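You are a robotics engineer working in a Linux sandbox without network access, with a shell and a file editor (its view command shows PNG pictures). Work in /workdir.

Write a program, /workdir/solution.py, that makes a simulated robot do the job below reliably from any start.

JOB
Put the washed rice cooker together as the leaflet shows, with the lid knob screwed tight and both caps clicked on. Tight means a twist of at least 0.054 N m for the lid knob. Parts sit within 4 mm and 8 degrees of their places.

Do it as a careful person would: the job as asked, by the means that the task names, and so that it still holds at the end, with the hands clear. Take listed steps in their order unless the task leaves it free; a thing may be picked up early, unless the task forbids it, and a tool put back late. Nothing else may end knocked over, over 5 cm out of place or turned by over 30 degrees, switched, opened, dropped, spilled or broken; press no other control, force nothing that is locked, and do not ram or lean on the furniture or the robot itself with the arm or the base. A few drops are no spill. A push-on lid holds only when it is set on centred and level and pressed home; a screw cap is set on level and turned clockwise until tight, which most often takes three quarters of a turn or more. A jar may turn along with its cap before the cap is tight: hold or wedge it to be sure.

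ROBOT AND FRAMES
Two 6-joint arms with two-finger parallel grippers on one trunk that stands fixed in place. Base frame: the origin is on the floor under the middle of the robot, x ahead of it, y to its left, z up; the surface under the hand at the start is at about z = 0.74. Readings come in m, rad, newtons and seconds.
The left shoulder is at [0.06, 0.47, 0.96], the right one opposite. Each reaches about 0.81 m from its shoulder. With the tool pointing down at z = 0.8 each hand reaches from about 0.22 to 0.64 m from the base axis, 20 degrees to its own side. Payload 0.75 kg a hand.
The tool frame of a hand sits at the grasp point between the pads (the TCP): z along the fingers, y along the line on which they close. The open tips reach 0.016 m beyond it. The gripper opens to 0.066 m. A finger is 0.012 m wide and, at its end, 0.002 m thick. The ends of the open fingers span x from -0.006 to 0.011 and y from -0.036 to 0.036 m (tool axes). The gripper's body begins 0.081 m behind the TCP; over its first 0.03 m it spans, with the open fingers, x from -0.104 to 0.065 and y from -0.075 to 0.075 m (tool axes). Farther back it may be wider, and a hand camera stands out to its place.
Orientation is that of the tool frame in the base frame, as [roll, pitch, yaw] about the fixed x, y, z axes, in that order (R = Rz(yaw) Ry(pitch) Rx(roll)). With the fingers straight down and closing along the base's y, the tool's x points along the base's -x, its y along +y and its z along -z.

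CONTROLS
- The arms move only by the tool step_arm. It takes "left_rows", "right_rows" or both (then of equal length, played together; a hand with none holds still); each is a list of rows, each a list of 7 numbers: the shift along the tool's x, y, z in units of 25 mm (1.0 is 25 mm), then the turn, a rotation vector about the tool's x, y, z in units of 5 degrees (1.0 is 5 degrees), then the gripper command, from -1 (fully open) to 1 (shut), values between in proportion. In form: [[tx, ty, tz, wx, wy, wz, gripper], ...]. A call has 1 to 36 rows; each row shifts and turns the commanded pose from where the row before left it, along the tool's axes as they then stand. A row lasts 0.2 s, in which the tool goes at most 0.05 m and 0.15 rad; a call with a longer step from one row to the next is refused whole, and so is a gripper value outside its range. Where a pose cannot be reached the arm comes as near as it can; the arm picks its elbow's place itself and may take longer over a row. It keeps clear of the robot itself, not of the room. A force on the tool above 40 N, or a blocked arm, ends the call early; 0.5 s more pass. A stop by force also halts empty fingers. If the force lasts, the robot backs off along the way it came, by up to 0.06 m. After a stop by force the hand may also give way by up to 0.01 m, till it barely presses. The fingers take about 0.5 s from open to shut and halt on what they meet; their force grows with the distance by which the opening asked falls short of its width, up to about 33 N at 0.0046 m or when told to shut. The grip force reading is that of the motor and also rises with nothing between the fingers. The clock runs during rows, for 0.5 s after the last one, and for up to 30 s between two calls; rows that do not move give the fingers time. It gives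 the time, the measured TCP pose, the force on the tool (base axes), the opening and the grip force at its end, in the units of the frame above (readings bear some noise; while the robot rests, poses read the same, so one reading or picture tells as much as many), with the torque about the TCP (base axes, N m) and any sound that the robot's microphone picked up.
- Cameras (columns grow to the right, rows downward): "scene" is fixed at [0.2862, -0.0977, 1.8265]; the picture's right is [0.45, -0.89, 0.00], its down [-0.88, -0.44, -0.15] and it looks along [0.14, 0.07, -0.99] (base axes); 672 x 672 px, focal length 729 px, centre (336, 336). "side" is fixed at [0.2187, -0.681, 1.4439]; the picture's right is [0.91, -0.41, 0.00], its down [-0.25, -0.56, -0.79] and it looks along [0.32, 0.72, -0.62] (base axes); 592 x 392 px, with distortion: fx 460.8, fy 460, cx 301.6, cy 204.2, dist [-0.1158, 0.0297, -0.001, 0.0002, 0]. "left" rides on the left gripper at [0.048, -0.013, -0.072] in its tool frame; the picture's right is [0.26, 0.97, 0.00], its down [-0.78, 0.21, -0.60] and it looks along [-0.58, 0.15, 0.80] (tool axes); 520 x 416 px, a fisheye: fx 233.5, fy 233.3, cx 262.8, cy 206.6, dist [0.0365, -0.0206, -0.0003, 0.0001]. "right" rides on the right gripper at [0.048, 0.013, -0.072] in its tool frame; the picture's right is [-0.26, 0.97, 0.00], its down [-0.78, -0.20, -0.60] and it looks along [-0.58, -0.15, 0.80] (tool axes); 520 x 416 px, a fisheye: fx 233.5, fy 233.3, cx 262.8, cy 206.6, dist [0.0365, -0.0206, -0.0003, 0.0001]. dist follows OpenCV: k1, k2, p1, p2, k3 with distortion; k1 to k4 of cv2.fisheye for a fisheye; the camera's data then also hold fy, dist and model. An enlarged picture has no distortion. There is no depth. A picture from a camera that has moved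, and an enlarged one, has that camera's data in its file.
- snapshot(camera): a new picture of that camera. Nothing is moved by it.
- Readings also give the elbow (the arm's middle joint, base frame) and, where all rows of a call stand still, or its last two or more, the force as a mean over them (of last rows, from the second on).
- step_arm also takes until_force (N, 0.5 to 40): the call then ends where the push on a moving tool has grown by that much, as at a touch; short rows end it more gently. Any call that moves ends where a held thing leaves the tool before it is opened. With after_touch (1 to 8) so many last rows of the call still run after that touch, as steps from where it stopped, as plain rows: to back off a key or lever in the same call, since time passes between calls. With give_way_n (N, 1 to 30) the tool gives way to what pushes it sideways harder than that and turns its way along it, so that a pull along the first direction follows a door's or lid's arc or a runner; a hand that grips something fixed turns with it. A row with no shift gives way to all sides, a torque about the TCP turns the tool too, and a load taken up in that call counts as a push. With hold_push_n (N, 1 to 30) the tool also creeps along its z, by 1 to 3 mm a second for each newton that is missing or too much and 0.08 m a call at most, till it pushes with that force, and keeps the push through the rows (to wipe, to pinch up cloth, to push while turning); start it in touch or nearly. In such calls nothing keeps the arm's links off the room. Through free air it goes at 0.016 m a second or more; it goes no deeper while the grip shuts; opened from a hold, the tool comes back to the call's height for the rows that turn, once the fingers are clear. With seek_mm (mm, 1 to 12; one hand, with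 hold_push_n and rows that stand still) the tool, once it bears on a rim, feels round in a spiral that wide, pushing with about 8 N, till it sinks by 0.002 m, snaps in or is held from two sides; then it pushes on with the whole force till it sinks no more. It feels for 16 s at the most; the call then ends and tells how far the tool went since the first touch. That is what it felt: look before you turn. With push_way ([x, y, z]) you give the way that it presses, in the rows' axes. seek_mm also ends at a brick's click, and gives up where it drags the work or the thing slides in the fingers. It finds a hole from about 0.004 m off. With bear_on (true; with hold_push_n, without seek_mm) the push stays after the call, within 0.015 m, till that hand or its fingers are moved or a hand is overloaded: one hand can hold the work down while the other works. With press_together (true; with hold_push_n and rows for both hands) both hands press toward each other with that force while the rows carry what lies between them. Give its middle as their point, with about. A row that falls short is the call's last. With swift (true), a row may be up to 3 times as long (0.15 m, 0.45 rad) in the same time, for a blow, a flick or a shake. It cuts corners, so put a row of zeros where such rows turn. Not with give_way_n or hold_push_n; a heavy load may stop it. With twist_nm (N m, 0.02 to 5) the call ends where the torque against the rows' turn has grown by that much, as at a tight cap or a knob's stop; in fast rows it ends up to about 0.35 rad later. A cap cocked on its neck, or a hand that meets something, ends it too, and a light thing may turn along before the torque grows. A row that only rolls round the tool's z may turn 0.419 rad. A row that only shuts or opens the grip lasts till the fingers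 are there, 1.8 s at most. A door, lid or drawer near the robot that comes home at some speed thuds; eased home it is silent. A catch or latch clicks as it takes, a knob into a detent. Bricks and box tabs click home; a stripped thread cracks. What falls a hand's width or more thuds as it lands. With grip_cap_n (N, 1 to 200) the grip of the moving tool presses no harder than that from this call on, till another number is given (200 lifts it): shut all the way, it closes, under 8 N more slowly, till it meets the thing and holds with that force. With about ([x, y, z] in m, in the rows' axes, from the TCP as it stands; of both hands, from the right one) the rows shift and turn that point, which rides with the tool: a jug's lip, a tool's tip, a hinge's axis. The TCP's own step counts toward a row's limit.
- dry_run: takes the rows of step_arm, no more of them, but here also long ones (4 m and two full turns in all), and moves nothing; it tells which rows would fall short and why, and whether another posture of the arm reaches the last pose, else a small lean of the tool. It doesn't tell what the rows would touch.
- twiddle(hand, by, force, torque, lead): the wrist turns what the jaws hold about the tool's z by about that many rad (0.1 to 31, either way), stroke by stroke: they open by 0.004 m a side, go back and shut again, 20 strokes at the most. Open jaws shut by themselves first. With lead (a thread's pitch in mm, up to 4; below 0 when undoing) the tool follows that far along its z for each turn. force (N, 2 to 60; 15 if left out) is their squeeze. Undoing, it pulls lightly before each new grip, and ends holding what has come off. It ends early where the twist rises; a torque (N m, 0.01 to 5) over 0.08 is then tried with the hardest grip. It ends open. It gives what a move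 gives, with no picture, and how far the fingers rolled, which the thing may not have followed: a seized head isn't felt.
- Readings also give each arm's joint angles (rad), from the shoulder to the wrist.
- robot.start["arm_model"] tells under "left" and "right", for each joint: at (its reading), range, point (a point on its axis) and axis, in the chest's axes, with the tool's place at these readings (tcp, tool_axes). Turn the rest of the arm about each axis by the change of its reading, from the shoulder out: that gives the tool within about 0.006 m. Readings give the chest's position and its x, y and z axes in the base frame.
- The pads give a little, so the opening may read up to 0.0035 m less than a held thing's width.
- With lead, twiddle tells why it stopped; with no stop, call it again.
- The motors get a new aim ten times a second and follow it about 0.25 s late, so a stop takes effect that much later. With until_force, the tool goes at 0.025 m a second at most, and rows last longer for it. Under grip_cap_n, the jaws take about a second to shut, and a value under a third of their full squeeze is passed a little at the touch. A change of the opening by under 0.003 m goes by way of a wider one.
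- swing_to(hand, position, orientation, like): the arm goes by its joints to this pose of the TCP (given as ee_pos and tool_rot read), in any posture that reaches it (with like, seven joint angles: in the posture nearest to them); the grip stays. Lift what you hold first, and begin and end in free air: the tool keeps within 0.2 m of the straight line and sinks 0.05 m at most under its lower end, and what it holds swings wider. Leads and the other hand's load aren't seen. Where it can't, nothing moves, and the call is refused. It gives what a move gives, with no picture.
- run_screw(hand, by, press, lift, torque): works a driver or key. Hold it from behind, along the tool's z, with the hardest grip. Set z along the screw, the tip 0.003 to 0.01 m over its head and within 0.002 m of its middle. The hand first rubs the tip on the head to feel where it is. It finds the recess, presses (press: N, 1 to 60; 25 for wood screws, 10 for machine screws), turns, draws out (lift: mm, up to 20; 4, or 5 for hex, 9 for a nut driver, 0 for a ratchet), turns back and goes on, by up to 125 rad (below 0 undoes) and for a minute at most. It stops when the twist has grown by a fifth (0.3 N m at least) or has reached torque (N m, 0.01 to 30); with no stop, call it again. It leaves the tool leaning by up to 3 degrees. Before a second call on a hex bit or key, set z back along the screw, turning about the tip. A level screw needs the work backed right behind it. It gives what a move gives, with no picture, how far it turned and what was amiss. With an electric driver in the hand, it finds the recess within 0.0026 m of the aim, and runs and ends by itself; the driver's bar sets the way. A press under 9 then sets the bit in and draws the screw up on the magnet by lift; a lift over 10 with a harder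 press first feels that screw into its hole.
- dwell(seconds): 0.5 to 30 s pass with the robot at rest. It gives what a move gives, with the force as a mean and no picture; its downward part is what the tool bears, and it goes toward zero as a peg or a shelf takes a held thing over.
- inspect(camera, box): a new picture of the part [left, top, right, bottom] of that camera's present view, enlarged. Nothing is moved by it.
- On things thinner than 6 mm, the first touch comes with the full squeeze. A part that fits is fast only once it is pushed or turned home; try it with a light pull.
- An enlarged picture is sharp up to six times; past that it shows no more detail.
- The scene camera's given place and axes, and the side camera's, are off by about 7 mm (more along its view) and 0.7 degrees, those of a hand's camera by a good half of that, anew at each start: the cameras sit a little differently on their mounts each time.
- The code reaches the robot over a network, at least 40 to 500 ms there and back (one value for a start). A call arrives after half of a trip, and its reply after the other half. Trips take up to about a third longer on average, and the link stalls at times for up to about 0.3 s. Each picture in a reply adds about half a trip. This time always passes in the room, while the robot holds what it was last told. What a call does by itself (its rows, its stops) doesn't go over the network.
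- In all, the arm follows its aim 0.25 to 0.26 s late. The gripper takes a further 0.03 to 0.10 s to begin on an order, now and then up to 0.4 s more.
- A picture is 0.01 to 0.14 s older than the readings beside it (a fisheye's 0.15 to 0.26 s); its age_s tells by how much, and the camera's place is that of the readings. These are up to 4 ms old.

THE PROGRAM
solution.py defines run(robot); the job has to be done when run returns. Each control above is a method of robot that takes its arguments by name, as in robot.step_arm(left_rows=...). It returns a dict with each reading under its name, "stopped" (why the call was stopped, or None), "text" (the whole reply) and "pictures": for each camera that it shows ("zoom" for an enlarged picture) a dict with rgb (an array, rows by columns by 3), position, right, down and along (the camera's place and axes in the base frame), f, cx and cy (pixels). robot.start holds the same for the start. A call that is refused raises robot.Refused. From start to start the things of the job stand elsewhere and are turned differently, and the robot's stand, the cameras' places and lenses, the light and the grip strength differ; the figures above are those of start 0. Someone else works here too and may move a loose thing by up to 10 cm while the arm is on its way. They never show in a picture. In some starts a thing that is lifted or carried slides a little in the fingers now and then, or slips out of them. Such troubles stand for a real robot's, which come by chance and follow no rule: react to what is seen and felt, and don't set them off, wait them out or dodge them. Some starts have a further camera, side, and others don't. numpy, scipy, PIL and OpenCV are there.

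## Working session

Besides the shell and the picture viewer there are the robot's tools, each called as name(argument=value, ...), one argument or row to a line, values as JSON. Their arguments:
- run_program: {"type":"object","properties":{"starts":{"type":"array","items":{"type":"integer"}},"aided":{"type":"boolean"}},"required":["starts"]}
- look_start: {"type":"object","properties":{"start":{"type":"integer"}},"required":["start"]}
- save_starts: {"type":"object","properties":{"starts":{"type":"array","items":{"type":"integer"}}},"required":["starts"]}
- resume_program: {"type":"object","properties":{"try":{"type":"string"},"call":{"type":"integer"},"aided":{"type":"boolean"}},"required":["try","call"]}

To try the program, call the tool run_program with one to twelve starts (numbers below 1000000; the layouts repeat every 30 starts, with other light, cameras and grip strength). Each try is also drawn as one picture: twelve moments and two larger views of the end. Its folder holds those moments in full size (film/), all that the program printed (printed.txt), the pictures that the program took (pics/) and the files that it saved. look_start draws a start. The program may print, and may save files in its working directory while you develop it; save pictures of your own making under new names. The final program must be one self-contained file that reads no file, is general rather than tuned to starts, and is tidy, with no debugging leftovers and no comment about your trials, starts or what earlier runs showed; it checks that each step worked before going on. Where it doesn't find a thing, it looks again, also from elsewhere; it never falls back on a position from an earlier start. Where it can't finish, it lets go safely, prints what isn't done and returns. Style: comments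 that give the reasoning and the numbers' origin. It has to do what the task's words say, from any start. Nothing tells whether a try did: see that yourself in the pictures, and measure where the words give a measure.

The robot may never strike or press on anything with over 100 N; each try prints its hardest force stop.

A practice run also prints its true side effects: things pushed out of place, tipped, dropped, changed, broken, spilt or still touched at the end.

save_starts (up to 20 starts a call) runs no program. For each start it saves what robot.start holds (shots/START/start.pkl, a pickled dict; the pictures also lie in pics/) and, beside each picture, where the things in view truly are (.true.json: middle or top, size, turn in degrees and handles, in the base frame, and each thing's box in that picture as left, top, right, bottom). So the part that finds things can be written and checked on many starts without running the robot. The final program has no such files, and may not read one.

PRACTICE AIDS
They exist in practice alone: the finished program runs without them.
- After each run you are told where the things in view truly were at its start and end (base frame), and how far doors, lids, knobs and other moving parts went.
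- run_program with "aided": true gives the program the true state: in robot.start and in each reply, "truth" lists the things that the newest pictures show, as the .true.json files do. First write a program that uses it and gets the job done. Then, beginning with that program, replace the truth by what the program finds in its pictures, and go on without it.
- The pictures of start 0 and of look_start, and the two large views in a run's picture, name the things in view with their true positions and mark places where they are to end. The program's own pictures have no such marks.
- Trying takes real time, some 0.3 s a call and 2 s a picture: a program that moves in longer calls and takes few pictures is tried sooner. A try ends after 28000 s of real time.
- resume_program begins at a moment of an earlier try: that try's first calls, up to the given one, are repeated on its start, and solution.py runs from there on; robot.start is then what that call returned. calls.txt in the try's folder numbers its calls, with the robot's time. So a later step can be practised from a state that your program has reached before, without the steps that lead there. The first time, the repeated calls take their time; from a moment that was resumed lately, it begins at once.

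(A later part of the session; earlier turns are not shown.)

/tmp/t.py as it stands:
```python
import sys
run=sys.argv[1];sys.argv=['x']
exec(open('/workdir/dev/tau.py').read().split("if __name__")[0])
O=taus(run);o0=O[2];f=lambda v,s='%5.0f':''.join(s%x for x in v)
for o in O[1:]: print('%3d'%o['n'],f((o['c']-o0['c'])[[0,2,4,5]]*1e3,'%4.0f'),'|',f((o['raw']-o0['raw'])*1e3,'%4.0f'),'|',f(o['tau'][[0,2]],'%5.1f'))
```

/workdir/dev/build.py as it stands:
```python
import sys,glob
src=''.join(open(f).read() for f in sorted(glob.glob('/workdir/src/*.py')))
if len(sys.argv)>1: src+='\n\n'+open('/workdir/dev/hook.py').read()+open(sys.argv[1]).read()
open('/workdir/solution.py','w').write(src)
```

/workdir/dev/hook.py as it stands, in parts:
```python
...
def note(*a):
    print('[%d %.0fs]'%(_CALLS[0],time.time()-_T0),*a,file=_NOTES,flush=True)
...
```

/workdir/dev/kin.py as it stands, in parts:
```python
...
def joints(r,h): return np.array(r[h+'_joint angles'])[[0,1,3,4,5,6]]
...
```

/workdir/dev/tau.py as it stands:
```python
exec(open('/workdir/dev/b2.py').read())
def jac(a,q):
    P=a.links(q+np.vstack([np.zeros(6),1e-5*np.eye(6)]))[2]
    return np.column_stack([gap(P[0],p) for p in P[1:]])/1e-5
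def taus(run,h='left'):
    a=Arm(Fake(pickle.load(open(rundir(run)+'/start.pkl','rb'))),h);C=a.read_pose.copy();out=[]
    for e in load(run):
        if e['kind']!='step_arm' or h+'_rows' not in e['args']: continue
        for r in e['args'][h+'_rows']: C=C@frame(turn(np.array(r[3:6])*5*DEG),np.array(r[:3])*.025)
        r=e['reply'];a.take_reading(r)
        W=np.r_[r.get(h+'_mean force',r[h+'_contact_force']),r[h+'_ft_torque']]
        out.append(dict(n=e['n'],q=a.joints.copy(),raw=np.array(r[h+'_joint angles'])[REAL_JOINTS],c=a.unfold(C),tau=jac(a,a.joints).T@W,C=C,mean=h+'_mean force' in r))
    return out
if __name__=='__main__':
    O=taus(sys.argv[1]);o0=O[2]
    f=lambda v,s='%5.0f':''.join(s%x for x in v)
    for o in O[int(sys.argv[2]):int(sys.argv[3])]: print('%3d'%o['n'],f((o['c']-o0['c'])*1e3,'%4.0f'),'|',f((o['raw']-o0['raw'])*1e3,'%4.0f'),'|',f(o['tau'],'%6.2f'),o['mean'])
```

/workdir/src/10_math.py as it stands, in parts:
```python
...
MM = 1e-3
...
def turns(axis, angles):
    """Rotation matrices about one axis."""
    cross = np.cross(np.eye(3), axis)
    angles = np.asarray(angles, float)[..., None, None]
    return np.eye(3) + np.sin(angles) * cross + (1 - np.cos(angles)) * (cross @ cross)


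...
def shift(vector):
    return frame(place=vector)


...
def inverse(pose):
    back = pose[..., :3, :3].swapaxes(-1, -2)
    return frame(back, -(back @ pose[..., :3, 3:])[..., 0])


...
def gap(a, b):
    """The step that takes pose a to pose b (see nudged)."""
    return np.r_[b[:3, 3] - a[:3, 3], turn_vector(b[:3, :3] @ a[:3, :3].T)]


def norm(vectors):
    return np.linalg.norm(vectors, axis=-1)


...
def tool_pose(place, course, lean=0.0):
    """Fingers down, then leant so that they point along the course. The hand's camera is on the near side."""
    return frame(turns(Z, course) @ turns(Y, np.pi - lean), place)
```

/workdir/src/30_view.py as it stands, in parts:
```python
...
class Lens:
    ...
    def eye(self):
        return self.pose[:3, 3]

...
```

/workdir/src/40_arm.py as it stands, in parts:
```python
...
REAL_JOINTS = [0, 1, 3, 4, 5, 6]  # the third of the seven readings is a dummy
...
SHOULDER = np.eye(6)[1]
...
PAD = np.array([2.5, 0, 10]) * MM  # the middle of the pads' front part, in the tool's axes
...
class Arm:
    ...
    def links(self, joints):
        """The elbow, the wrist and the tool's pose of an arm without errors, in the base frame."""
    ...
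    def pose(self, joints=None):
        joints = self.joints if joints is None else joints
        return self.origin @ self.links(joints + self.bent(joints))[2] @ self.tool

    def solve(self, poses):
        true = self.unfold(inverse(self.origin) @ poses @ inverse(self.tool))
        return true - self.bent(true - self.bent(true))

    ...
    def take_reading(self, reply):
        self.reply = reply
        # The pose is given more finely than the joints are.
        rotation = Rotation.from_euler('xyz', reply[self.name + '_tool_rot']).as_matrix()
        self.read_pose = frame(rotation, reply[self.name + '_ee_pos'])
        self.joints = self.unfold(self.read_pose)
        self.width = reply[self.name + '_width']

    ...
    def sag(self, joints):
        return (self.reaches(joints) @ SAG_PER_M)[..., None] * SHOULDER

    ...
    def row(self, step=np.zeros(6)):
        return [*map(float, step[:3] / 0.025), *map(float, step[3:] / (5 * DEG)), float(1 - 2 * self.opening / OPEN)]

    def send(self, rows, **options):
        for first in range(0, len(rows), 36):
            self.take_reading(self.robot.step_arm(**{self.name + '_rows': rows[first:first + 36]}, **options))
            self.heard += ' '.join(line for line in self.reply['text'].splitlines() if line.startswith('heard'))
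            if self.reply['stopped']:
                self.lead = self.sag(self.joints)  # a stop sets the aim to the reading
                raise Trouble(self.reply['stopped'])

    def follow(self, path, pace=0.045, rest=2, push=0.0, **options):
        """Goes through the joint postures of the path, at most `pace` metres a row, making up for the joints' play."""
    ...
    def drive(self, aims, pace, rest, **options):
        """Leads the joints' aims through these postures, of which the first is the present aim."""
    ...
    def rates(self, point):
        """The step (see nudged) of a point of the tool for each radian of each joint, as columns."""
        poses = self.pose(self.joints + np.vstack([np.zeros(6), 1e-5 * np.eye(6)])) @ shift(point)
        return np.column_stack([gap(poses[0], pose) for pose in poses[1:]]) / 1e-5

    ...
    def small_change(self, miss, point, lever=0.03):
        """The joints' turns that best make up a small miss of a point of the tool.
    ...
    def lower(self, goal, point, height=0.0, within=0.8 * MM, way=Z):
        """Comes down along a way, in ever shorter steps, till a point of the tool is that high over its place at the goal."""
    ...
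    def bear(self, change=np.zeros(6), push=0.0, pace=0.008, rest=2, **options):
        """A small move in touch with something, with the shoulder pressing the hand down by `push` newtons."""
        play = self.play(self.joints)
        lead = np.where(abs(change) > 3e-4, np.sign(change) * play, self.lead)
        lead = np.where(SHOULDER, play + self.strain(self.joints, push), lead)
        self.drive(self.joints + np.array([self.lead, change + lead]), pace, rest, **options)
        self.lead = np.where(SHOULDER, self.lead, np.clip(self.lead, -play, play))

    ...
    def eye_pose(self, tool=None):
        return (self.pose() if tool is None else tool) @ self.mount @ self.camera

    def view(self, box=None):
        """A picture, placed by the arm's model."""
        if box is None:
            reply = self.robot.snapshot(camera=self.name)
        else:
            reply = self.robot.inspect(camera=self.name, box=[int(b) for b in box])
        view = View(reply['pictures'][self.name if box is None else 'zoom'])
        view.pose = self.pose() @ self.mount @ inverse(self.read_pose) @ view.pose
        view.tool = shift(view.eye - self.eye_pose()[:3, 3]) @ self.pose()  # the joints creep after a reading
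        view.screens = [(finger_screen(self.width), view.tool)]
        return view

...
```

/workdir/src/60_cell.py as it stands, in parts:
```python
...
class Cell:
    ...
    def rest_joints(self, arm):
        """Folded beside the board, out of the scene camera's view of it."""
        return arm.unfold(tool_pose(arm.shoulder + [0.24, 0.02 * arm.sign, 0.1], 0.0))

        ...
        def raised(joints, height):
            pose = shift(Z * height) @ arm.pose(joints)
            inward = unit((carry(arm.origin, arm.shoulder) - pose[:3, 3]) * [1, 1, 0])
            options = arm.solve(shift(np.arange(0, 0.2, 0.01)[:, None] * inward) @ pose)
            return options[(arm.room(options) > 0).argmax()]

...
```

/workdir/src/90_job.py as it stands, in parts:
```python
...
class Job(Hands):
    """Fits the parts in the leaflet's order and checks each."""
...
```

```bash
cd /workdir && cat > exp/e14.py <<'E'
def experiment(robot):
    c=Job(robot);a=c.arms[0]
    for b in c.arms: b.follow([c.rest_joints(b)])
    for q0 in (np.array([0.7,0.72,0.75,0.1,0.9,0.2]),):
        a.follow([q0-0.03*SHOULDER,q0]);aim=a.joints.copy();ref=aim.copy()
        f=lambda v,s='%4.0f':''.join(s%x for x in v)
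        def step(d,rest=2):
            nonlocal aim
            aim=aim+d;P=a.links(aim)[2];t=a.reply['time']
            r=robot.swing_to(hand='left',position=[float(x) for x in P[:3,3]],orientation=[float(x) for x in Rotation.from_matrix(P[:3,:3]).as_euler('xyz')],like=[float(x) for x in np.insert(aim,2,0)])
            a.take_reading(r)
            note(f((aim-ref)*1e3),'|',f((np.array(r['left_joint angles'])[REAL_JOINTS]-ref)*1e3),'%.1f'%(r['time']-t))
        for k in range(6): step(np.zeros(6))
        note(a.reply['text'])
        for j,d,ns in ((2,3e-3,(8,14,10)),(4,2e-3,(10,16)),(0,1e-3,(8,12)),(5,2e-3,(8,12))):
            for s,n in zip((1,-1,1),ns):
                for k in range(n): step(np.eye(6)[j]*d*s)
E
python3 dev/build.py exp/e14.py
```

```text
(no output)
```

run_program(
  starts=[2],
  aided=true,
)

```text
start 2: the program ran to its end; ended at 91 s after 107 calls; force stops 0; side effects: none; picture: runs/033_start2/film.png
truly, at the start (base frame, m): inner pot middle [0.586, 0.279, 0.789], turned -90.0 degrees; steam basket middle [0.419, 0.279, 0.768], turned -90.0 degrees; cooker lid middle [0.542, -0.163, 0.769], turned -35.0 degrees; drip cup middle [0.413, -0.013, 0.769], turned -124.0 degrees; paddle holder middle [0.392, -0.063, 0.771], turned -93.0 degrees; rice paddle middle [0.406, -0.222, 0.824], turned -90.0 degrees; lid knob middle [0.324, -0.158, 0.757], turned 102.0 degrees; vent cap middle [0.414, -0.189, 0.757], turned -32.0 degrees; switch cap middle [0.356, 0.08, 0.757], turned 114.0 degrees; walnut board middle [0.501, 0.054, 0.761], turned -90.0 degrees; rice cooker middle [0.551, 0.065, 0.802], turned -90.0 degrees; tamari flask middle [0.366, -0.355, 0.756], turned -87.0 degrees; mirin flask middle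 [0.441, -0.355, 0.756], turned -94.0 degrees
truly, at the end (base frame, m): inner pot middle [0.586, 0.279, 0.789], turned -90.0 degrees; steam basket middle [0.419, 0.279, 0.768], turned -90.0 degrees; cooker lid middle [0.542, -0.163, 0.769], turned -35.0 degrees; drip cup middle [0.413, -0.013, 0.769], turned -124.0 degrees; paddle holder middle [0.392, -0.063, 0.771], turned -93.0 degrees; rice paddle middle [0.406, -0.222, 0.824], turned -90.0 degrees; lid knob middle [0.324, -0.158, 0.757], turned 102.0 degrees; vent cap middle [0.414, -0.189, 0.757], turned -32.0 degrees; switch cap middle [0.356, 0.08, 0.757], turned 114.0 degrees; rice cooker middle [0.551, 0.065, 0.802], turned -90.0 degrees; walnut board middle [0.501, 0.054, 0.761], turned -90.0 degrees; tamari flask middle [0.366, -0.355, 0.756], turned -87.0 degrees; brown carton left bottom flap middle [0.386, -0.525, 0.748], turned to 0.0 degrees (shut 90.0, open 0.0); green teacup middle [0.724, 0.189, 0.773], turned -90.0 degrees; brown carton front bottom flap middle [0.382, -0.555, 0.742], turned to 0.0 degrees (shut 90.0, open 0.0); mirin flask middle [0.441, -0.355, 0.756], turned -94.0 degrees
truly, parts that move: brown carton left bottom flap turns from 90 (shut) to 0 (open) degrees: 0 at the start, 0 to 0 on the way, 0 at the end; brown carton front bottom flap turns from 90 (shut) to 0 (open) degrees: 0 at the start, 0 to 0 on the way, 0 at the end; brown carton left wall turns from 90 (shut) to 0 (open) degrees: 2 at the start, 2 to 2 on the way, 2 at the end
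```

```bash
cd /workdir && sed 's/^\[[0-9]* [0-9]*s\] //' runs/033_start2/notes.txt | cut -c1-200 | head -36;  sed 's/^\[[0-9]* [0-9]*s\] //' runs/033_start2/notes.txt | grep '|' | grep -v '>>' | pr -3 -t -w 180 -l 200 | expand
```

```text
   0   0   0   0   0   0 |   -1  10  -1   0   2  -2 0.8
   0   0   0   0   0   0 |   -1  10  -1   0   2  -2 0.7
   0   0   0   0   0   0 |   -1  10  -1   0   2  -2 0.8
   0   0   0   0   0   0 |   -1  10   0   0   2  -2 0.8
   0   0   0   0   0   0 |   -1  10   0   0   2  -2 0.7
   0   0   0   0   0   0 |   -1  10   0   0   2  -2 0.8
time: 16.3
left_ee_pos: [0.5713, 0.0166, 1.0246]
left_tool_rot: [-2.829, 0.707, 2.791]
left_contact_force: [-0.9, 0.0, 1.1]
left_ft_torque: [-0.04, 0.0, -0.01]
left_width: 0.0659
left_grasp_force: 0.0
left_joint angles: [0.703, 0.747, 0.0, 0.724, 0.093, 0.913, 0.209]
left_elbow: [0.2491, 0.31, 1.1391]
right_ee_pos: [0.2983, -0.4495, 1.054]
right_tool_rot: [3.138, -0.007, -3.138]
right_contact_force: [4.4, -0.1, 1.4]
right_ft_torque: [-0.02, 0.1, 0.03]
right_width: 0.0659
right_grasp_force: 0.1
right_joint angles: [0.082, -0.391, 0.0, 1.984, 0.005, 1.555, 0.077]
right_elbow: [0.0011, -0.4749, 1.2601]
chest position: [-0.0001, -0.0, 0.9599]
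chest axes: [[1.0, 0.0, 0.0], [0.0, 1.0, 0.0], [0.0, 0.0, 1.0]]
   0   0   3   0   0   0 |   -1  10   4   0  -0  -2 0.7
   0   0   6   0   0   0 |   -1  13   4   0   4  -2 0.8
   0   0   9   0   0   0 |   -1  13  18   0  -3  -2 0.8
   0   0  12   0   0   0 |   -1  13  20   0  -2  -2 0.7
   0   0  15   0   0   0 |   -1  13  21   0  -2  -2 0.8
   0   0  18   0   0   0 |   -1  13  21   0  -2  -2 0.7
   0   0  21   0   0   0 |   -1  13  21   0   5  -2 0.8
   0   0  24   0   0   0 |   -1  13  21   0   5  -2 0.8
   0   0  21   0   0   0 |   -1  13  21   0   5  -2 0.7
   0   0  18   0   0   0 |   -1  15  18  -2  12  -2 0.8
   0   0  15   0   0   0 |   -1  15  18  -2   9  -2 0.7
   0   0   0   0   0   0 |   -1  10  -1   0   2  -2 0.8        0   0   6   0   0   0 |   -1  20  14   0  -2  -2 0.8        7   0  12   0 -12   0 |    5  22  20   1 -12  -3 0.8
   0   0   0   0   0   0 |   -1  10  -1   0   2  -2 0.7        0   0   9   0   0   0 |   -1  20  14   0  -2  -2 0.7        8   0  12   0 -12   0 |    5  22  20   1 -12  -3 0.7
   0   0   0   0   0   0 |   -1  10  -1   0   2  -2 0.8        0   0  12   0   0   0 |   -1  20  23   0  -5  -2 0.8        7   0  12   0 -12   0 |    5  22  20   1 -12  -3 0.8
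   0   0   0   0   0   0 |   -1  10   0   0   2  -2 0.8        0   0  12   0   2   0 |   -1  20  23  -2  -3  -2 0.7        6   0  12   0 -12   0 |    5  22  20   3 -12  -5 0.7
   0   0   0   0   0   0 |   -1  10   0   0   2  -2 0.7        0   0  12   0   4   0 |   -1  20  23  -2  -3  -2 0.8        5   0  12   0 -12   0 |    5  22  21   3 -12  -5 0.8
   0   0   0   0   0   0 |   -1  10   0   0   2  -2 0.8        0   0  12   0   6   0 |   -1  20  23  -2  -3  -2 0.8        4   0  12   0 -12   0 |    5  22  21   1 -10  -3 0.8
   0   0   3   0   0   0 |   -1  10   4   0  -0  -2 0.7        0   0  12   0   8   0 |   -1  20  18  -4  16  -2 0.7        3   0  12   0 -12   0 |    5  24  14  -4  -3   2 0.7
   0   0   6   0   0   0 |   -1  13   4   0   4  -2 0.8        0   0  12   0  10   0 |   -1  20  16  -6  18   0 0.8        2   0  12   0 -12   0 |    5  24  14  -4  -3   2 0.8
   0   0   9   0   0   0 |   -1  13  18   0  -3  -2 0.8        0   0  12   0  12   0 |   -1  20  16  -6  18   0 0.7        1   0  12   0 -12   0 |    5  24  14  -4  -2   2 0.7
   0   0  12   0   0   0 |   -1  13  20   0  -2  -2 0.7        0   0  12   0  14   0 |   -1  20  18  -6  14   0 0.8        0   0  12   0 -12   0 |    3  24  13  -4  -2   2 0.8
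   0   0  15   0   0   0 |   -1  13  21   0  -2  -2 0.8        0   0  12   0  16   0 |    1  20  18  -2  14   0 0.8       -1   0  12   0 -12   0 |    3  24  13  -4  -2   2 0.8
   0   0  18   0   0   0 |   -1  13  21   0  -2  -2 0.7        0   0  12   0  18   0 |   -1  20  25   0  14   0 0.7       -2   0  12   0 -12   0 |   -1  24  11  -2  -0  -2 0.7
   0   0  21   0   0   0 |   -1  13  21   0   5  -2 0.8        0   0  12   0  20   0 |   -1  20  23  -2  19   0 0.8       -3   0  12   0 -12   0 |   -1  24  11  -2  -0  -2 0.8
   0   0  24   0   0   0 |   -1  13  21   0   5  -2 0.8        0   0  12   0  18   0 |    1  20  23  -2  19   0 0.7       -4   0  12   0 -12   0 |   -1  24  11   0  -0  -3 0.7
   0   0  21   0   0   0 |   -1  13  21   0   5  -2 0.7        0   0  12   0  16   0 |    1  20  21  -2  19   0 0.8       -4   0  12   0 -12   2 |   -2  24  13   0  -9   0 0.8
   0   0  18   0   0   0 |   -1  15  18  -2  12  -2 0.8        0   0  12   0  14   0 |    1  22  21  -2  21   0 0.8       -4   0  12   0 -12   4 |   -2  24  13   0 -10   0 0.8
   0   0  15   0   0   0 |   -1  15  18  -2   9  -2 0.7        0   0  12   0  12   0 |    1  22   7  -2  26   0 0.7       -4   0  12   0 -12   6 |   -2  24  14   0 -10   0 0.7
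   0   0  12   0   0   0 |   -1  19   4  -2  19  -2 0.8        0   0  12   0  10   0 |    1  22  13  -2  18   0 0.8       -4   0  12   0 -12   8 |   -2  24  14   0 -10   0 0.8
   0   0   9   0   0   0 |   -1  19  16  -2  -0  -2 0.7        0   0  12   0   8   0 |    1  22  13  -2  18   0 0.7       -4   0  12   0 -12  10 |   -2  24  14   0  -9   7 0.7
   0   0   6   0   0   0 |   -1  20  16  -2  -0  -2 0.8        0   0  12   0   6   0 |    1  22  13  -2  12   0 0.8       -4   0  12   0 -12  12 |   -2  24  14   0  -9   7 0.8
   0   0   3   0   0   0 |   -1  20   7  -2   9  -2 0.8        0   0  12   0   4   0 |    1  22  13  -2  11   0 0.8       -4   0  12   0 -12  14 |   -2  24  14   0  -9   7 0.7
   0   0   0   0   0   0 |   -1  20   7  -2   7  -2 0.7        0   0  12   0   2   0 |    1  22  13  -2  11   0 0.7       -4   0  12   0 -12  16 |   -2  24  14   0  -9   7 0.8
   0   0  -3   0   0   0 |   -1  20   7  -2   7  -2 0.8        0   0  12   0   0   0 |    1  22  13  -2  11   0 0.8       -4   0  12   0 -12  14 |   -2  24  14   0  -9   7 0.8
   0   0  -6   0   0   0 |   -1  20  -1   1   9  -2 0.7        0   0  12   0  -2   0 |    1  22  13  -2   5   0 0.7       -4   0  12   0 -12  12 |   -2  24  14   0  -9   7 0.9
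   0   0  -9   0   0   0 |   -1  20  -3  -2   7  -2 0.8        0   0  12   0  -4   0 |    1  22  13  -2   4   0 0.8       -4   0  12   0 -12  10 |   -2  24  14   0  -9   7 0.8
   0   0 -12   0   0   0 |   -1  20  -8  -2   9  -2 0.8        0   0  12   0  -6   0 |    1  22  13  -2   5   0 0.7       -4   0  12   0 -12   8 |   -2  24  14   0  -9   7 0.8
   0   0 -15   0   0   0 |   -1  20  -8  -2   9  -2 0.7        0   0  12   0  -8   0 |    1  22  13  -2  -2   0 0.8       -4   0  12   0 -12   6 |   -2  24  14   0  -9   7 0.7
   0   0 -18   0   0   0 |   -1  20 -15  -2  14  -2 0.8        0   0  12   0 -10   0 |    1  22  13  -2  -3   0 0.8       -4   0  12   0 -12   4 |   -2  24  14   0  -3   7 0.8
   0   0 -15   0   0   0 |   -1  20 -15   3   9  -2 0.8        0   0  12   0 -12   0 |    1  22  13  -4  -2   0 0.7       -4   0  12   0 -12   2 |   -4  24  14   0  -3   7 0.8
   0   0 -12   0   0   0 |   -1  20 -15   1   7  -2 0.7        1   0  12   0 -12   0 |    1  22  13  -4  -2   0 0.8       -4   0  12   0 -12   0 |   -4  24  14   0  -3   7 0.7
   0   0  -9   0   0   0 |   -1  20  -3   1  -2  -2 0.8        2   0  12   0 -12   0 |    1  22  11  -4  -2   0 0.8       -4   0  12   0 -12  -2 |   -4  24  14   0  -5  -3 0.8
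   0   0  -6   0   0   0 |   -1  20   2   1  -3  -2 0.7        3   0  12   0 -12   0 |    1  22  11  -6  -2   0 0.7       -4   0  12   0 -12  -4 |   -4  24  14   0  -7  -3 0.7
   0   0  -3   0   0   0 |   -1  20   7   1  -5  -2 0.8        4   0  12   0 -12   0 |    3  22  11  -7  -2   2 0.8       -4   0  12   0 -12  -6 |   -4  24  16   0  -7  -3 0.8
   0   0   0   0   0   0 |   -1  20  11   1  -5  -2 0.7        5   0  12   0 -12   0 |    5  22  11  -9  -2   4 0.7       -4   0  12   0 -12  -8 |   -4  24  16   0  -7  -3 0.7
   0   0   3   0   0   0 |   -1  20  14   1  -5  -2 0.8        6   0  12   0 -12   0 |    5  24  11  -9  -2   4 0.8
```

```bash
cd /workdir && cat > exp/e14.py <<'E'
def experiment(robot):
    c=Job(robot);a=c.arms[0]
    for b in c.arms: b.follow([c.rest_joints(b)])
    for q0 in (np.array([0.7,0.72,0.75,0.1,0.9,0.2]),):
        a.follow([q0-0.03*SHOULDER,q0]);aim=a.joints+a.lead
        def step(d,rest=2):
            nonlocal aim
            P=a.links(np.array([aim,aim+d])-a.sag(aim))[2]
            wig=[a.row(np.r_[0,0,0,0,0,w*0.025]) for w in (1,-2,2,-2,2,-1)]
            a.send([a.row(gap(np.eye(4),inverse(p)@q)) for p,q in zip(P,P[1:])]+wig+[a.row()]*rest);aim=aim+d
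        for k in range(6): step(np.zeros(6))
        for j,d,ns in ((2,3e-3,(8,14,10)),(4,2e-3,(10,16,10)),(0,1e-3,(8,12,8))):
            for s,n in zip((1,-1,1),ns):
                for k in range(n): step(np.eye(6)[j]*d*s)
E
python3 dev/build.py exp/e14.py
```

```text
(no output)
```

run_program(
  starts=[2],
  aided=true,
)

```text
start 2: the program ran to its end; ended at 253 s after 105 calls; force stops 0; side effects: none; picture: runs/034_start2/film.png
truly, at the start (base frame, m): inner pot middle [0.586, 0.279, 0.789], turned -90.0 degrees; steam basket middle [0.419, 0.279, 0.768], turned -90.0 degrees; cooker lid middle [0.542, -0.163, 0.769], turned -35.0 degrees; drip cup middle [0.413, -0.013, 0.769], turned -124.0 degrees; paddle holder middle [0.392, -0.063, 0.771], turned -93.0 degrees; rice paddle middle [0.406, -0.222, 0.824], turned -90.0 degrees; lid knob middle [0.324, -0.158, 0.757], turned 102.0 degrees; vent cap middle [0.414, -0.189, 0.757], turned -32.0 degrees; switch cap middle [0.356, 0.08, 0.757], turned 114.0 degrees; walnut board middle [0.501, 0.054, 0.761], turned -90.0 degrees; rice cooker middle [0.551, 0.065, 0.802], turned -90.0 degrees; tamari flask middle [0.366, -0.355, 0.756], turned -87.0 degrees; mirin flask middle [0.441, -0.355, 0.756], turned -94.0 degrees
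truly, at the end (base frame, m): inner pot middle [0.586, 0.279, 0.789], turned -90.0 degrees; steam basket middle [0.419, 0.279, 0.768], turned -90.0 degrees; cooker lid middle [0.542, -0.163, 0.769], turned -35.0 degrees; drip cup middle [0.413, -0.013, 0.769], turned -124.0 degrees; paddle holder middle [0.392, -0.063, 0.771], turned -93.0 degrees; rice paddle middle [0.406, -0.222, 0.824], turned -90.0 degrees; lid knob middle [0.324, -0.158, 0.757], turned 102.0 degrees; vent cap middle [0.414, -0.189, 0.757], turned -32.0 degrees; switch cap middle [0.356, 0.08, 0.757], turned 114.0 degrees; rice cooker middle [0.551, 0.065, 0.802], turned -90.0 degrees; walnut board middle [0.501, 0.054, 0.761], turned -90.0 degrees; tamari flask middle [0.366, -0.355, 0.756], turned -87.0 degrees; brown carton left bottom flap middle [0.386, -0.525, 0.748], turned to 0.0 degrees (shut 90.0, open 0.0); green teacup middle [0.724, 0.189, 0.773], turned -90.0 degrees; brown carton front bottom flap middle [0.382, -0.555, 0.742], turned to 0.0 degrees (shut 90.0, open 0.0); mirin flask middle [0.441, -0.355, 0.756], turned -94.0 degrees
truly, parts that move: brown carton left bottom flap turns from 90 (shut) to 0 (open) degrees: 0 at the start, 0 to 0 on the way, 0 at the end; brown carton front bottom flap turns from 90 (shut) to 0 (open) degrees: 0 at the start, 0 to 0 on the way, 0 at the end; brown carton left wall turns from 90 (shut) to 0 (open) degrees: 2 at the start, 2 to 2 on the way, 2 at the end
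```

```bash
cd /workdir && python3 /tmp/t.py 034_start2 | pr -3 -t -w 190 -l 200 | expand
```

```text
  3    0   0   0   0 |    0  -4  -5  -6  16  12 |   0.1  3.2    38   -0   3   0   0 |   -2   3   6   0   0   7 |  -0.3 -0.8    72   -0  11  -2   0 |   -2   1  32   2  -9  -2 |  -0.3 -2.5
  4    0   0   0   0 |    0   0   0   0   0   0 |   0.0 -0.2    39   -0   6   0   0 |   -2   3   7  -1   5   5 |  -0.0  2.3    73   -0  11   0   0 |   -2   1  32   0  -4   3 |   0.1  1.6
  5    0   0   0  -0 |   -2   0   7  -1   0   7 |   0.2  1.1    40   -0   8   0   0 |   -2   3  11  -8   0  10 |  -0.2  0.6    74   -0  11   2   0 |   -2   1  21   4   3   0 |   0.0 -0.9
  6    0   0   0  -0 |   -2   0   7  -1   0   9 |  -0.3 -0.5    41   -0  11   0   0 |   -2   3  21   2   3   7 |   0.2  0.8    75   -0  11   4   0 |   -2   1  20  -1   2   5 |   0.0 -0.8
  7    0   0   0  -0 |   -2   0   9  -3   0   3 |  -0.0  0.1    42   -0  11   2   0 |   -2   3  26   2  -2   2 |   0.3  1.1    76   -0  11   6   0 |   -2   1  21   0   2   3 |  -0.3 -2.4
  8    0   0   0  -0 |   -2   0   9   4   2   0 |   0.2 -0.4    43   -0  11   4   0 |   -2   3  20  -1   5   5 |   0.4  2.4    77   -0  11   8   0 |   -2   1  23   6   5   0 |   0.4 -0.7
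  9    0   0   0   0 |   -2   0   7   0   0   2 |  -0.1 -1.3    44   -0  11   6   0 |   -2   3  20   0   5   7 |  -0.3 -1.5    78    1  11   8   0 |   -2   1  28   0   3  -2 |   0.2  2.2
 10   -0   3   0   0 |   -2   0  11   0  -2   3 |  -0.1 -1.1    45   -0  11   8   0 |   -2   1  32   0  -4  -4 |  -0.1 -2.4    79    2  11   8   0 |   -2   1  16   0  14   2 |   0.0  1.5
 11   -0   6   0   0 |   -2   0  30   0 -12   3 |  -0.3 -2.6    46   -0  11  10   0 |   -2   1  28   4   5  -4 |   0.2  1.7    80    3  11   8   0 |    0   1  23  -3   5   9 |  -0.3 -1.3
 12   -0   8   0   0 |   -2   0  18   0   3   0 |   0.2  1.9    47   -0  11  12   0 |   -2   1  25   2   9  -2 |   0.1  0.7    81    4  11   8   0 |    0   1  28   2   5   3 |  -0.3  1.4
 13   -0  11   0   0 |   -2   0  23  -1  -2  -2 |   0.1  0.3    48   -0  11  14   0 |   -2   1  14   0  23   7 |  -0.0  2.9    82    5  11   8   0 |    4   1  28  -5   5   9 |  -0.2  1.4
 14   -0  14   1   0 |   -2   0  28  -1  -2   5 |   0.0  0.2    49   -0  11  16   0 |   -2   1   9   0  21   3 |  -0.1 -1.4    83    6  11   8   0 |    4   1  25   2   9   2 |   0.1 -0.1
 15   -0  17   1   0 |   -2   0  26   0   0  -2 |   0.0 -0.2    50   -0  11  18   0 |   -2   1  23   0  19   5 |   0.1  0.7    84    7  11   8   0 |    4   1  16   2  14   3 |  -0.0  0.6
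 16   -0  19   1   0 |   -2   0  28   0   0   9 |  -0.3 -0.6    51   -0  11  20   0 |   -2   1  21   0  19  -2 |  -0.1 -0.6    85    8  11   8   0 |    5   1  30  -1   0   9 |  -0.1 -1.2
 17   -0  22   1   0 |   -2   0  28  -1   3   5 |   0.2 -0.1    52   -0  11  18   0 |   -2   1  21   0  17   2 |   0.1 -0.9    86    7  11   8   0 |    7   1  16   2  14   3 |   0.0  0.7
 18   -0  19   1   0 |   -2   0  35   4  -7   0 |   0.1 -2.2    53   -0  11  16   0 |   -2   1  25   6  12  -2 |   0.1 -0.1    87    6  11   8   0 |    5   1  18  -1   7   2 |   0.0 -1.6
 19   -0  17   1   0 |   -2   0  28   0   2   0 |   0.1  2.8    54   -0  11  14   0 |   -2   1  23   0  10   2 |  -0.1  0.6    88    5  11   8   0 |    4   1  16   0  10   5 |   0.0 -0.3
 20   -0  14   1   0 |   -2   1  21   2   3   7 |   0.2  1.8    55   -0  11  12   0 |   -2   1  32   2   2   0 |  -0.1 -1.0    89    4  11   8   0 |    4   1  20   0  10   3 |   0.3  2.4
 21   -0  11   0   0 |   -2   1   9  -1  10   9 |   0.1  2.6    56   -0  11  10   0 |   -2   1  23   2  10   0 |   0.0  0.6    90    3  11   8   0 |    4   1  21   0   9   2 |   0.4  1.7
 22   -0   8   0   0 |   -2   1   4   0  10   3 |   0.3  3.4    57   -0  11   8   0 |   -2   1  20   0   5   5 |  -0.2 -2.0    91    2  11   8   0 |    2   1  21   0   9   3 |   0.1  0.4
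 23   -0   6   0   0 |   -2   1  18   2   0   5 |  -0.1  0.3    58   -0  11   6   0 |   -2   1  21   4   3   2 |  -0.1 -1.8    92    1  11   8   0 |    2   1  21  -1   7   3 |  -0.1 -0.7
 24   -0   3   0   0 |   -2   1   9  -1  -4   7 |  -0.3 -2.3    59   -0  11   4   0 |   -2   1  14   4   5  -2 |   0.0 -1.6    93   -0  11   8   0 |    0   1  20   2   9   5 |   0.1 -1.9
 25    0   0  -0  -0 |   -2   1   7   2   3   5 |   0.3  2.5    60   -0  11   2   0 |   -2   1  13  -1   7   5 |   0.2  0.6    94   -1  11   8   0 |    0   1  32  -1  -2   2 |   0.2  0.2
 26    0  -3  -0  -0 |   -2   1  13   2  -5   5 |  -0.2 -0.9    61   -0  11   0   0 |   -2   1  18  -3  -4   5 |  -0.2 -1.8    95   -2  11   8   0 |   -2   1  25  -1   9   2 |   0.2 -0.3
 27    0  -6  -0  -0 |   -2   1   2   0   0   0 |   0.0 -0.2    62   -0  11  -2   0 |   -2   1  16  -3   3  10 |  -0.1  1.1    96   -3  11   8   0 |   -3   1  23   4   5   2 |   0.3  0.9
 28    0  -8  -0  -0 |   -2   1 -10   4   3   0 |  -0.1 -1.8    63   -0  11  -4   0 |   -2   1  16  -5  -2   5 |  -0.2 -1.0    97   -4  11   8   0 |   -5   1  23   4   5  -2 |   0.1 -1.3
 29    0 -11  -0  -0 |   -2   1 -12  -1   5   5 |   0.1  0.8    64   -0  11  -6   0 |   -2   1  23   0  -4   3 |   0.1  0.0    98   -3  11   8   0 |   -5   1  23  -1   9   3 |  -0.1 -1.3
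 30    0 -14  -1  -0 |   -2   1 -10  -1   0   5 |   0.2 -1.3    65   -0  11  -8   0 |   -2   1  21   0  -4   2 |   0.4  0.6    99   -2  11   8   0 |   -5   1  21   0   7   3 |   0.0 -0.1
 31    0 -17  -1  -0 |   -2   1  -7   4   0   0 |  -0.1  0.6    66   -0  11 -10   0 |   -2   1  20  -5  -7   7 |   0.1  2.8   100   -1  11   8   0 |   -5   1  16  -1  14   3 |  -0.1  2.8
 32    0 -14  -1  -0 |   -2   1 -17  -5   9   7 |   0.0  3.0    67   -0  11 -12   0 |   -2   1  20   0 -14   3 |  -0.2 -1.5   101   -0  11   8   0 |   -3   1  21   2   9   5 |  -0.1  1.3
 33    0 -11  -0  -0 |   -2   1  -8   4   0  -4 |   0.1  0.3    68   -0  11 -10   0 |   -2   1  14   0  -2   3 |   0.2  0.9   102    1  11   8   0 |   -3   1  20   0   9  -4 |   0.1 -1.4
 34    0  -8  -0  -0 |   -2   1   2   0  -2   3 |  -0.1  1.7    69   -0  11  -8   0 |   -2   1  16   0  -5   3 |   0.1  0.2   103    2  11   8   0 |   -2   1  25  -3   3   5 |  -0.3  0.9
 35    0  -6  -0  -0 |   -2   1   0  -1   3   2 |  -0.1  1.8    70   -0  11  -6   0 |   -2   1  18   0  -5   7 |  -0.2  0.8   104    3  11   8   0 |   -2   1  21   2   5  -4 |  -0.0 -1.3
 36    0  -3  -0  -0 |   -2   1  -3   0   5   7 |   0.3  2.9    71   -0  11  -4   0 |   -2   1  18  -3  -4   3 |  -0.0 -1.0   105    4  11   8   0 |   -2   1  32   0   0   0 |  -0.7 -2.4
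 37    0   0  -0  -0 |   -2   1   0   0   7   3 |   0.1  2.4
```

```bash
cd /workdir
python3 - <<'E'
import re
s=open('src/40_arm.py').read()
s=s.replace("""        view.pose = self.pose() @ self.mount @ inverse(self.read_pose) @ view.pose
        view.tool = shift(view.eye - self.eye_pose()[:3, 3]) @ self.pose()  # the joints creep after a reading
""","""        view.pose, view.tool = self.eye_pose(), self.pose()
""")
open('src/40_arm.py','w').write(s)
E
cat > exp/e15.py <<'E'
import os
def nudge(self,change,push=None,gain=0.8,c=0.5,park=0.008,wig=False,rest=2):
    play=self.play(self.joints);ways=np.where(abs(change)>3e-4,np.sign(change),self.ways)
    cs=np.array([0.8,1,c,c,c,c])
    aim=self.aim+gain*change+cs*play*(ways-self.ways)
    old=self.aim.copy()
    if change[1]>3e-4:
        aim[1]=old[1]+change[1]+self.parked_by;self.parked_by=0
    else:
        aim[1]=old[1]-(park-self.parked_by);self.parked_by=park
    self.drive(np.array([old,aim]),0.008,0 if wig else rest)
    if wig: self.send([self.row(np.r_[0,0,0,0,0,w*0.015]) for w in (1,-2,1)]+[self.row()]*rest)
    self.aim,self.ways=aim,ways;self.lead=np.clip(self.lead,-play,play)
def small(self,miss,point,lever,shoulder):
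    W=np.array([1,1,0.35,lever,lever,lever]);J=W[:,None]*self.rates(point)
    def sol(use):
        reg=np.array([.012,.012 if use else 1e3,.012,.012,.012,.012])
        return np.linalg.lstsq(np.vstack([J,np.diag(reg)]),np.r_[W*miss,np.zeros(6)],rcond=None)[0]
    d=sol(shoulder)
    return d if d[1]>=0 else sol(False)
def lower2(self,goal,point,height,within,log,**k):
    self.aim=self.joints+self.lead;self.ways=np.sign(self.lead);self.parked_by=0
    for it in range(12):
        miss=self.miss(goal,point);above,aside=-miss[2]-height,miss[:3]*[1,1,0];log.append(np.r_[aside[:2],above])
        if abs(above)<1.5*MM and norm(aside)<within: break
        miss[:3]=aside-Z*(min(0.6*above,0.03) if above>4*MM else above)
        nudge(self,small(self,miss,point,0.03+4*np.clip(above,0,0.02),above>4*MM),**k)
def experiment(robot):
    c=Job(robot);a=c.arms[0];var=int(os.getcwd().split('start')[-1])%4
    for b in c.arms: b.follow([c.rest_joints(b)])
    rng=np.random.default_rng(1);res=[]
    for rep in range(7):
      for el,reach in ((0.8,0.715),(1.1,0.68),(1.5,0.61)):
        goal=tool_pose(a.shoulder+turns(Z,0.0)@np.array([reach,0,-0.04])+rng.normal(0,0.003,3),rng.normal(0,0.3),0.75)
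        top=raised(goal,0.028)@shift(rng.normal(0,0.0015,3));q=a.solve(top)
        a.follow([q-0.025*SHOULDER,q],pace=0.03);log=[]
        if var==0:
            f=a.follow
            def g(*x,**k):
                f(*x,**k);m=a.miss(goal,PAD);log.append(np.r_[m[:2],-m[2]])
            a.follow=g;log.append(np.zeros(3));a.lower(goal,PAD,0,within=0.5*MM);a.follow=f
            a.aim=a.joints+a.lead;a.ways=np.sign(a.lead);a.parked_by=0
        else: lower2(a,goal,PAD,0,0.5*MM,log,**[0,dict(),dict(c=0.,gain=0.7,park=0),dict(wig=True,c=0.2)][var])
        log=np.array(log)*1e3;m0=a.miss(goal,PAD)
        if var==0: a.bear(a.small_change(m0*[1,1,0,1,1,1]-np.r_[0,0,4*MM,0,0,0],PAD))
        else: nudge(a,small(a,m0*[1,1,0,1,1,1]-np.r_[0,0,4*MM,0,0,0],PAD,0.03,False),gain=1,**[0,dict(),dict(c=0.,park=0),dict(wig=True,c=0.2)][var])
        m=a.miss(goal,PAD)*1e3
        note('el %.2f'%a.joints[2],'n',len(log)-1,'low %.1f'%log[:,2].min(),'end',log[-1],'then',m[:2],'dz %.1f'%(m[2]-m0[2]*1e3),'tilt %.1f'%(norm(m[3:])/17.4),'z',log[1:,2])
        res.append([el,len(log)-1,log[:,2].min(),norm(log[-1,:2]),norm(m[:2]),m[2]-m0[2]*1e3])
    res=np.array(res);np.set_printoptions(precision=2)
    for el in (.8,1.1,1.5): r=res[res[:,0]==el];note('VAR',var,el,'mean n,low,end,then,dz',r[:,1:].mean(0),'min low',r[:,2].min(),'sd dz',r[:,5].std())
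E
python3 dev/build.py exp/e15.py
```

```text
(no output)
```

run_program(
  starts=[4,5,2,3],
  aided=true,
)

```text
start 4: the program ran to its end; ended at 15 s after 4 calls; force stops 1, the hardest at 40 N; side effects: none; picture: runs/035_start4/film.png
truly, at the start (base frame, m): inner pot middle [0.536, 0.229, 0.789], turned -90.0 degrees; steam basket middle [0.369, 0.229, 0.768], turned -90.0 degrees; cooker lid middle [0.583, -0.185, 0.769], turned -91.0 degrees; drip cup middle [0.313, -0.045, 0.769], turned 96.0 degrees; paddle holder middle [0.292, 0.008, 0.771], turned -106.0 degrees; rice paddle middle [0.356, -0.272, 0.824], turned -90.0 degrees; lid knob middle [0.352, -0.201, 0.761], turned 173.0 degrees; vent cap middle [0.354, -0.003, 0.757], turned -92.0 degrees; switch cap middle [0.458, -0.149, 0.757], turned 161.0 degrees; rice cooker middle [0.501, 0.015, 0.802], turned -90.0 degrees; walnut board middle [0.451, 0.004, 0.761], turned -90.0 degrees; mirin flask middle [0.391, -0.405, 0.756], turned -94.0 degrees; tamari flask middle [0.316, -0.405, 0.756], turned -87.0 degrees; starch packet middle [0.471, -0.403, 0.758], turned -85.0 degrees; sesame tin middle [0.556, -0.36, 0.759], turned -82.0 degrees; ginger tin middle [0.561, -0.44, 0.76], turned -102.0 degrees
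truly, at the end (base frame, m): inner pot middle [0.536, 0.229, 0.789], turned -90.0 degrees; steam basket middle [0.369, 0.229, 0.768], turned -90.0 degrees; cooker lid middle [0.583, -0.185, 0.769], turned -91.0 degrees; drip cup middle [0.313, -0.045, 0.769], turned 96.0 degrees; paddle holder middle [0.292, 0.008, 0.771], turned -106.0 degrees; rice paddle middle [0.356, -0.272, 0.824], turned -90.0 degrees; lid knob middle [0.352, -0.201, 0.761], turned 173.0 degrees; vent cap middle [0.354, -0.003, 0.757], turned -92.0 degrees; switch cap middle [0.458, -0.149, 0.757], turned 161.0 degrees; blue napkin middle [0.594, 0.454, 0.761], its own corners [[0.541, 0.568, 0.741], [0.585, 0.464, 0.741], [0.635, 0.358, 0.741], [0.639, 0.51, 0.742]], 21% lying open; yellow shaker middle [0.661, 0.289, 0.766], turned -90.0 degrees; white cruet middle [0.666, 0.219, 0.778], turned -50.0 degrees; tamari flask middle [0.316, -0.405, 0.756], turned -87.0 degrees; mirin flask middle [0.391, -0.405, 0.756], turned -94.0 degrees; brown carton left bottom flap middle [0.336, -0.575, 0.748], turned to 0.0 degrees (shut 90.0, open 0.0); starch packet middle [0.471, -0.403, 0.758], turned -85.0 degrees
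truly, parts that move: brown carton left bottom flap turns from 90 (shut) to 0 (open) degrees: 0 at the start, 0 to 0 on the way, 0 at the end; brown carton front bottom flap turns from 90 (shut) to 0 (open) degrees: 0 at the start, 0 to 0 on the way, 0 at the end; brown carton left wall turns from 90 (shut) to 0 (open) degrees: 2 at the start, 2 to 2 on the way, 2 at the end

start 5: the program ran to its end; ended at 350 s after 207 calls; force stops 0; side effects: none; picture: runs/035_start5/film.png
truly, at the start (base frame, m): inner pot middle [0.536, 0.229, 0.789], turned -90.0 degrees; steam basket middle [0.349, 0.238, 0.768], turned 83.0 degrees; cooker lid middle [0.611, -0.213, 0.769], turned 69.0 degrees; drip cup middle [0.34, -0.144, 0.769], turned -106.0 degrees; paddle holder middle [0.418, -0.138, 0.771], turned 81.0 degrees; rice paddle middle [0.356, -0.272, 0.824], turned -90.0 degrees; lid knob middle [0.272, -0.151, 0.756], turned 53.0 degrees; vent cap middle [0.268, -0.261, 0.747], turned -167.0 degrees; switch cap middle [0.379, 0.008, 0.757], turned -88.0 degrees; rice cooker middle [0.501, 0.015, 0.802], turned -90.0 degrees; walnut board middle [0.451, 0.004, 0.761], turned -90.0 degrees; tamari flask middle [0.316, -0.405, 0.756], turned -87.0 degrees; mirin flask middle [0.391, -0.405, 0.756], turned -94.0 degrees; green teacup middle [0.674, 0.139, 0.773], turned -90.0 degrees; white cruet middle [0.666, 0.219, 0.778], turned -50.0 degrees; dinner tray middle [0.394, 0.484, 0.749], turned -90.0 degrees
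truly, at the end (base frame, m): inner pot middle [0.536, 0.229, 0.789], turned -90.0 degrees; steam basket middle [0.349, 0.238, 0.768], turned 83.0 degrees; cooker lid middle [0.611, -0.213, 0.769], turned 69.0 degrees; drip cup middle [0.34, -0.144, 0.769], turned -106.0 degrees; paddle holder middle [0.418, -0.138, 0.771], turned 81.0 degrees; rice paddle middle [0.356, -0.272, 0.824], turned -90.0 degrees; lid knob middle [0.272, -0.151, 0.756], turned 53.0 degrees; vent cap middle [0.268, -0.261, 0.747], turned -167.0 degrees; switch cap middle [0.379, 0.008, 0.757], turned -88.0 degrees; blue napkin middle [0.594, 0.454, 0.761], its own corners [[0.541, 0.568, 0.741], [0.585, 0.464, 0.741], [0.635, 0.358, 0.741], [0.639, 0.51, 0.742]], 21% lying open; yellow shaker middle [0.661, 0.289, 0.766], turned -90.0 degrees; white cruet middle [0.666, 0.219, 0.778], turned -50.0 degrees; tamari flask middle [0.316, -0.405, 0.756], turned -87.0 degrees; mirin flask middle [0.391, -0.405, 0.756], turned -94.0 degrees; dinner tray middle [0.394, 0.484, 0.749], turned -90.0 degrees; brown carton left bottom flap middle [0.336, -0.575, 0.748], turned to 0.0 degrees (shut 90.0, open 0.0)
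truly, parts that move: brown carton left bottom flap turns from 90 (shut) to 0 (open) degrees: 0 at the start, 0 to 0 on the way, 0 at the end; brown carton left wall turns from 90 (shut) to 0 (open) degrees: 2 at the start, 2 to 2 on the way, 2 at the end; brown carton front bottom flap turns from 90 (shut) to 0 (open) degrees: 0 at the start, 0 to 0 on the way, 0 at the end

start 2: the program ran to its end; ended at 86 s after 58 calls; force stops 0; side effects: none; picture: runs/035_start2/film.png
truly, at the start (base frame, m): inner pot middle [0.586, 0.279, 0.789], turned -90.0 degrees; steam basket middle [0.419, 0.279, 0.768], turned -90.0 degrees; cooker lid middle [0.542, -0.163, 0.769], turned -35.0 degrees; drip cup middle [0.413, -0.013, 0.769], turned -124.0 degrees; paddle holder middle [0.392, -0.063, 0.771], turned -93.0 degrees; rice paddle middle [0.406, -0.222, 0.824], turned -90.0 degrees; lid knob middle [0.324, -0.158, 0.757], turned 102.0 degrees; vent cap middle [0.414, -0.189, 0.757], turned -32.0 degrees; switch cap middle [0.356, 0.08, 0.757], turned 114.0 degrees; walnut board middle [0.501, 0.054, 0.761], turned -90.0 degrees; rice cooker middle [0.551, 0.065, 0.802], turned -90.0 degrees; tamari flask middle [0.366, -0.355, 0.756], turned -87.0 degrees; mirin flask middle [0.441, -0.355, 0.756], turned -94.0 degrees
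truly, at the end (base frame, m): inner pot middle [0.586, 0.279, 0.789], turned -90.0 degrees; steam basket middle [0.419, 0.279, 0.768], turned -90.0 degrees; cooker lid middle [0.542, -0.163, 0.769], turned -35.0 degrees; drip cup middle [0.413, -0.013, 0.769], turned -124.0 degrees; paddle holder middle [0.392, -0.063, 0.771], turned -93.0 degrees; rice paddle middle [0.406, -0.222, 0.824], turned -90.0 degrees; lid knob middle [0.324, -0.158, 0.757], turned 102.0 degrees; vent cap middle [0.414, -0.189, 0.757], turned -32.0 degrees; switch cap middle [0.356, 0.08, 0.757], turned 114.0 degrees; blue napkin middle [0.644, 0.504, 0.761], its own corners [[0.591, 0.618, 0.741], [0.635, 0.514, 0.741], [0.685, 0.408, 0.741], [0.689, 0.56, 0.742]], 21% lying open; yellow shaker middle [0.711, 0.339, 0.766], turned -90.0 degrees; white cruet middle [0.716, 0.269, 0.778], turned -50.0 degrees; tamari flask middle [0.366, -0.355, 0.756], turned -87.0 degrees; green teacup middle [0.724, 0.189, 0.773], turned -90.0 degrees; brown carton left bottom flap middle [0.386, -0.525, 0.748], turned to 0.0 degrees (shut 90.0, open 0.0); brown carton front bottom flap middle [0.382, -0.555, 0.742], turned to 0.0 degrees (shut 90.0, open 0.0)
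truly, parts that move: brown carton left bottom flap turns from 90 (shut) to 0 (open) degrees: 0 at the start, 0 to 0 on the way, 0 at the end; brown carton front bottom flap turns from 90 (shut) to 0 (open) degrees: 0 at the start, 0 to 0 on the way, 0 at the end; brown carton left wall turns from 90 (shut) to 0 (open) degrees: 2 at the start, 2 to 2 on the way, 2 at the end

start 3: the program ran to its end; ended at 150 s after 90 calls; force stops 1, the hardest at 40 N; side effects: none; picture: runs/035_start3/film.png
truly, at the start (base frame, m): inner pot middle [0.536, 0.329, 0.789], turned -90.0 degrees; steam basket middle [0.369, 0.329, 0.768], turned -90.0 degrees; cooker lid middle [0.626, -0.132, 0.768], turned -76.0 degrees; drip cup middle [0.316, 0.218, 0.769], turned 30.0 degrees; paddle holder middle [0.316, -0.081, 0.771], turned 144.0 degrees; rice paddle middle [0.356, -0.172, 0.824], turned -90.0 degrees; lid knob middle [0.289, 0.129, 0.761], turned 174.0 degrees; vent cap middle [0.314, 0.028, 0.757], turned 35.0 degrees; switch cap middle [0.509, -0.08, 0.757], turned -120.0 degrees; rice cooker middle [0.501, 0.115, 0.802], turned -90.0 degrees; walnut board middle [0.451, 0.104, 0.761], turned -90.0 degrees; tamari flask middle [0.316, -0.305, 0.756], turned -87.0 degrees; mirin flask middle [0.391, -0.305, 0.756], turned -94.0 degrees; starch packet middle [0.471, -0.303, 0.758], turned -85.0 degrees; sesame tin middle [0.556, -0.26, 0.759], turned -82.0 degrees; ginger tin middle [0.561, -0.34, 0.76], turned -102.0 degrees
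truly, at the end (base frame, m): inner pot middle [0.536, 0.329, 0.789], turned -90.0 degrees; steam basket middle [0.369, 0.329, 0.768], turned -90.0 degrees; cooker lid middle [0.626, -0.132, 0.768], turned -76.0 degrees; drip cup middle [0.316, 0.218, 0.769], turned 30.0 degrees; paddle holder middle [0.316, -0.081, 0.771], turned 144.0 degrees; rice paddle middle [0.356, -0.172, 0.824], turned -90.0 degrees; lid knob middle [0.289, 0.129, 0.761], turned 174.0 degrees; vent cap middle [0.314, 0.028, 0.757], turned 35.0 degrees; switch cap middle [0.509, -0.08, 0.757], turned -120.0 degrees; brown carton left bottom flap middle [0.336, -0.475, 0.748], turned to 0.0 degrees (shut 90.0, open 0.0); brown carton front bottom flap middle [0.332, -0.505, 0.742], turned to 0.0 degrees (shut 90.0, open 0.0); brown carton left wall middle [0.416, -0.475, 0.748], turned to 2.0 degrees (shut 90.0, open 0.0); tamari flask middle [0.316, -0.305, 0.756], turned -87.0 degrees; brown carton middle [0.416, -0.505, 0.742], turned -90.0 degrees; mirin flask middle [0.391, -0.305, 0.756], turned -94.0 degrees; brown carton back bottom flap middle [0.332, -0.645, 0.751], turned to 0.0 degrees (shut 90.0, open 0.0)
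truly, parts that move: brown carton left bottom flap turns from 90 (shut) to 0 (open) degrees: 0 at the start, 0 to 0 on the way, 0 at the end; brown carton front bottom flap turns from 90 (shut) to 0 (open) degrees: 0 at the start, 0 to 0 on the way, 0 at the end; brown carton left wall turns from 90 (shut) to 0 (open) degrees: 2 at the start, 2 to 2 on the way, 2 at the end; brown carton back bottom flap turns from 90 (shut) to 0 (open) degrees: 0 at the start, 0 to 0 on the way, 0 at the end
```

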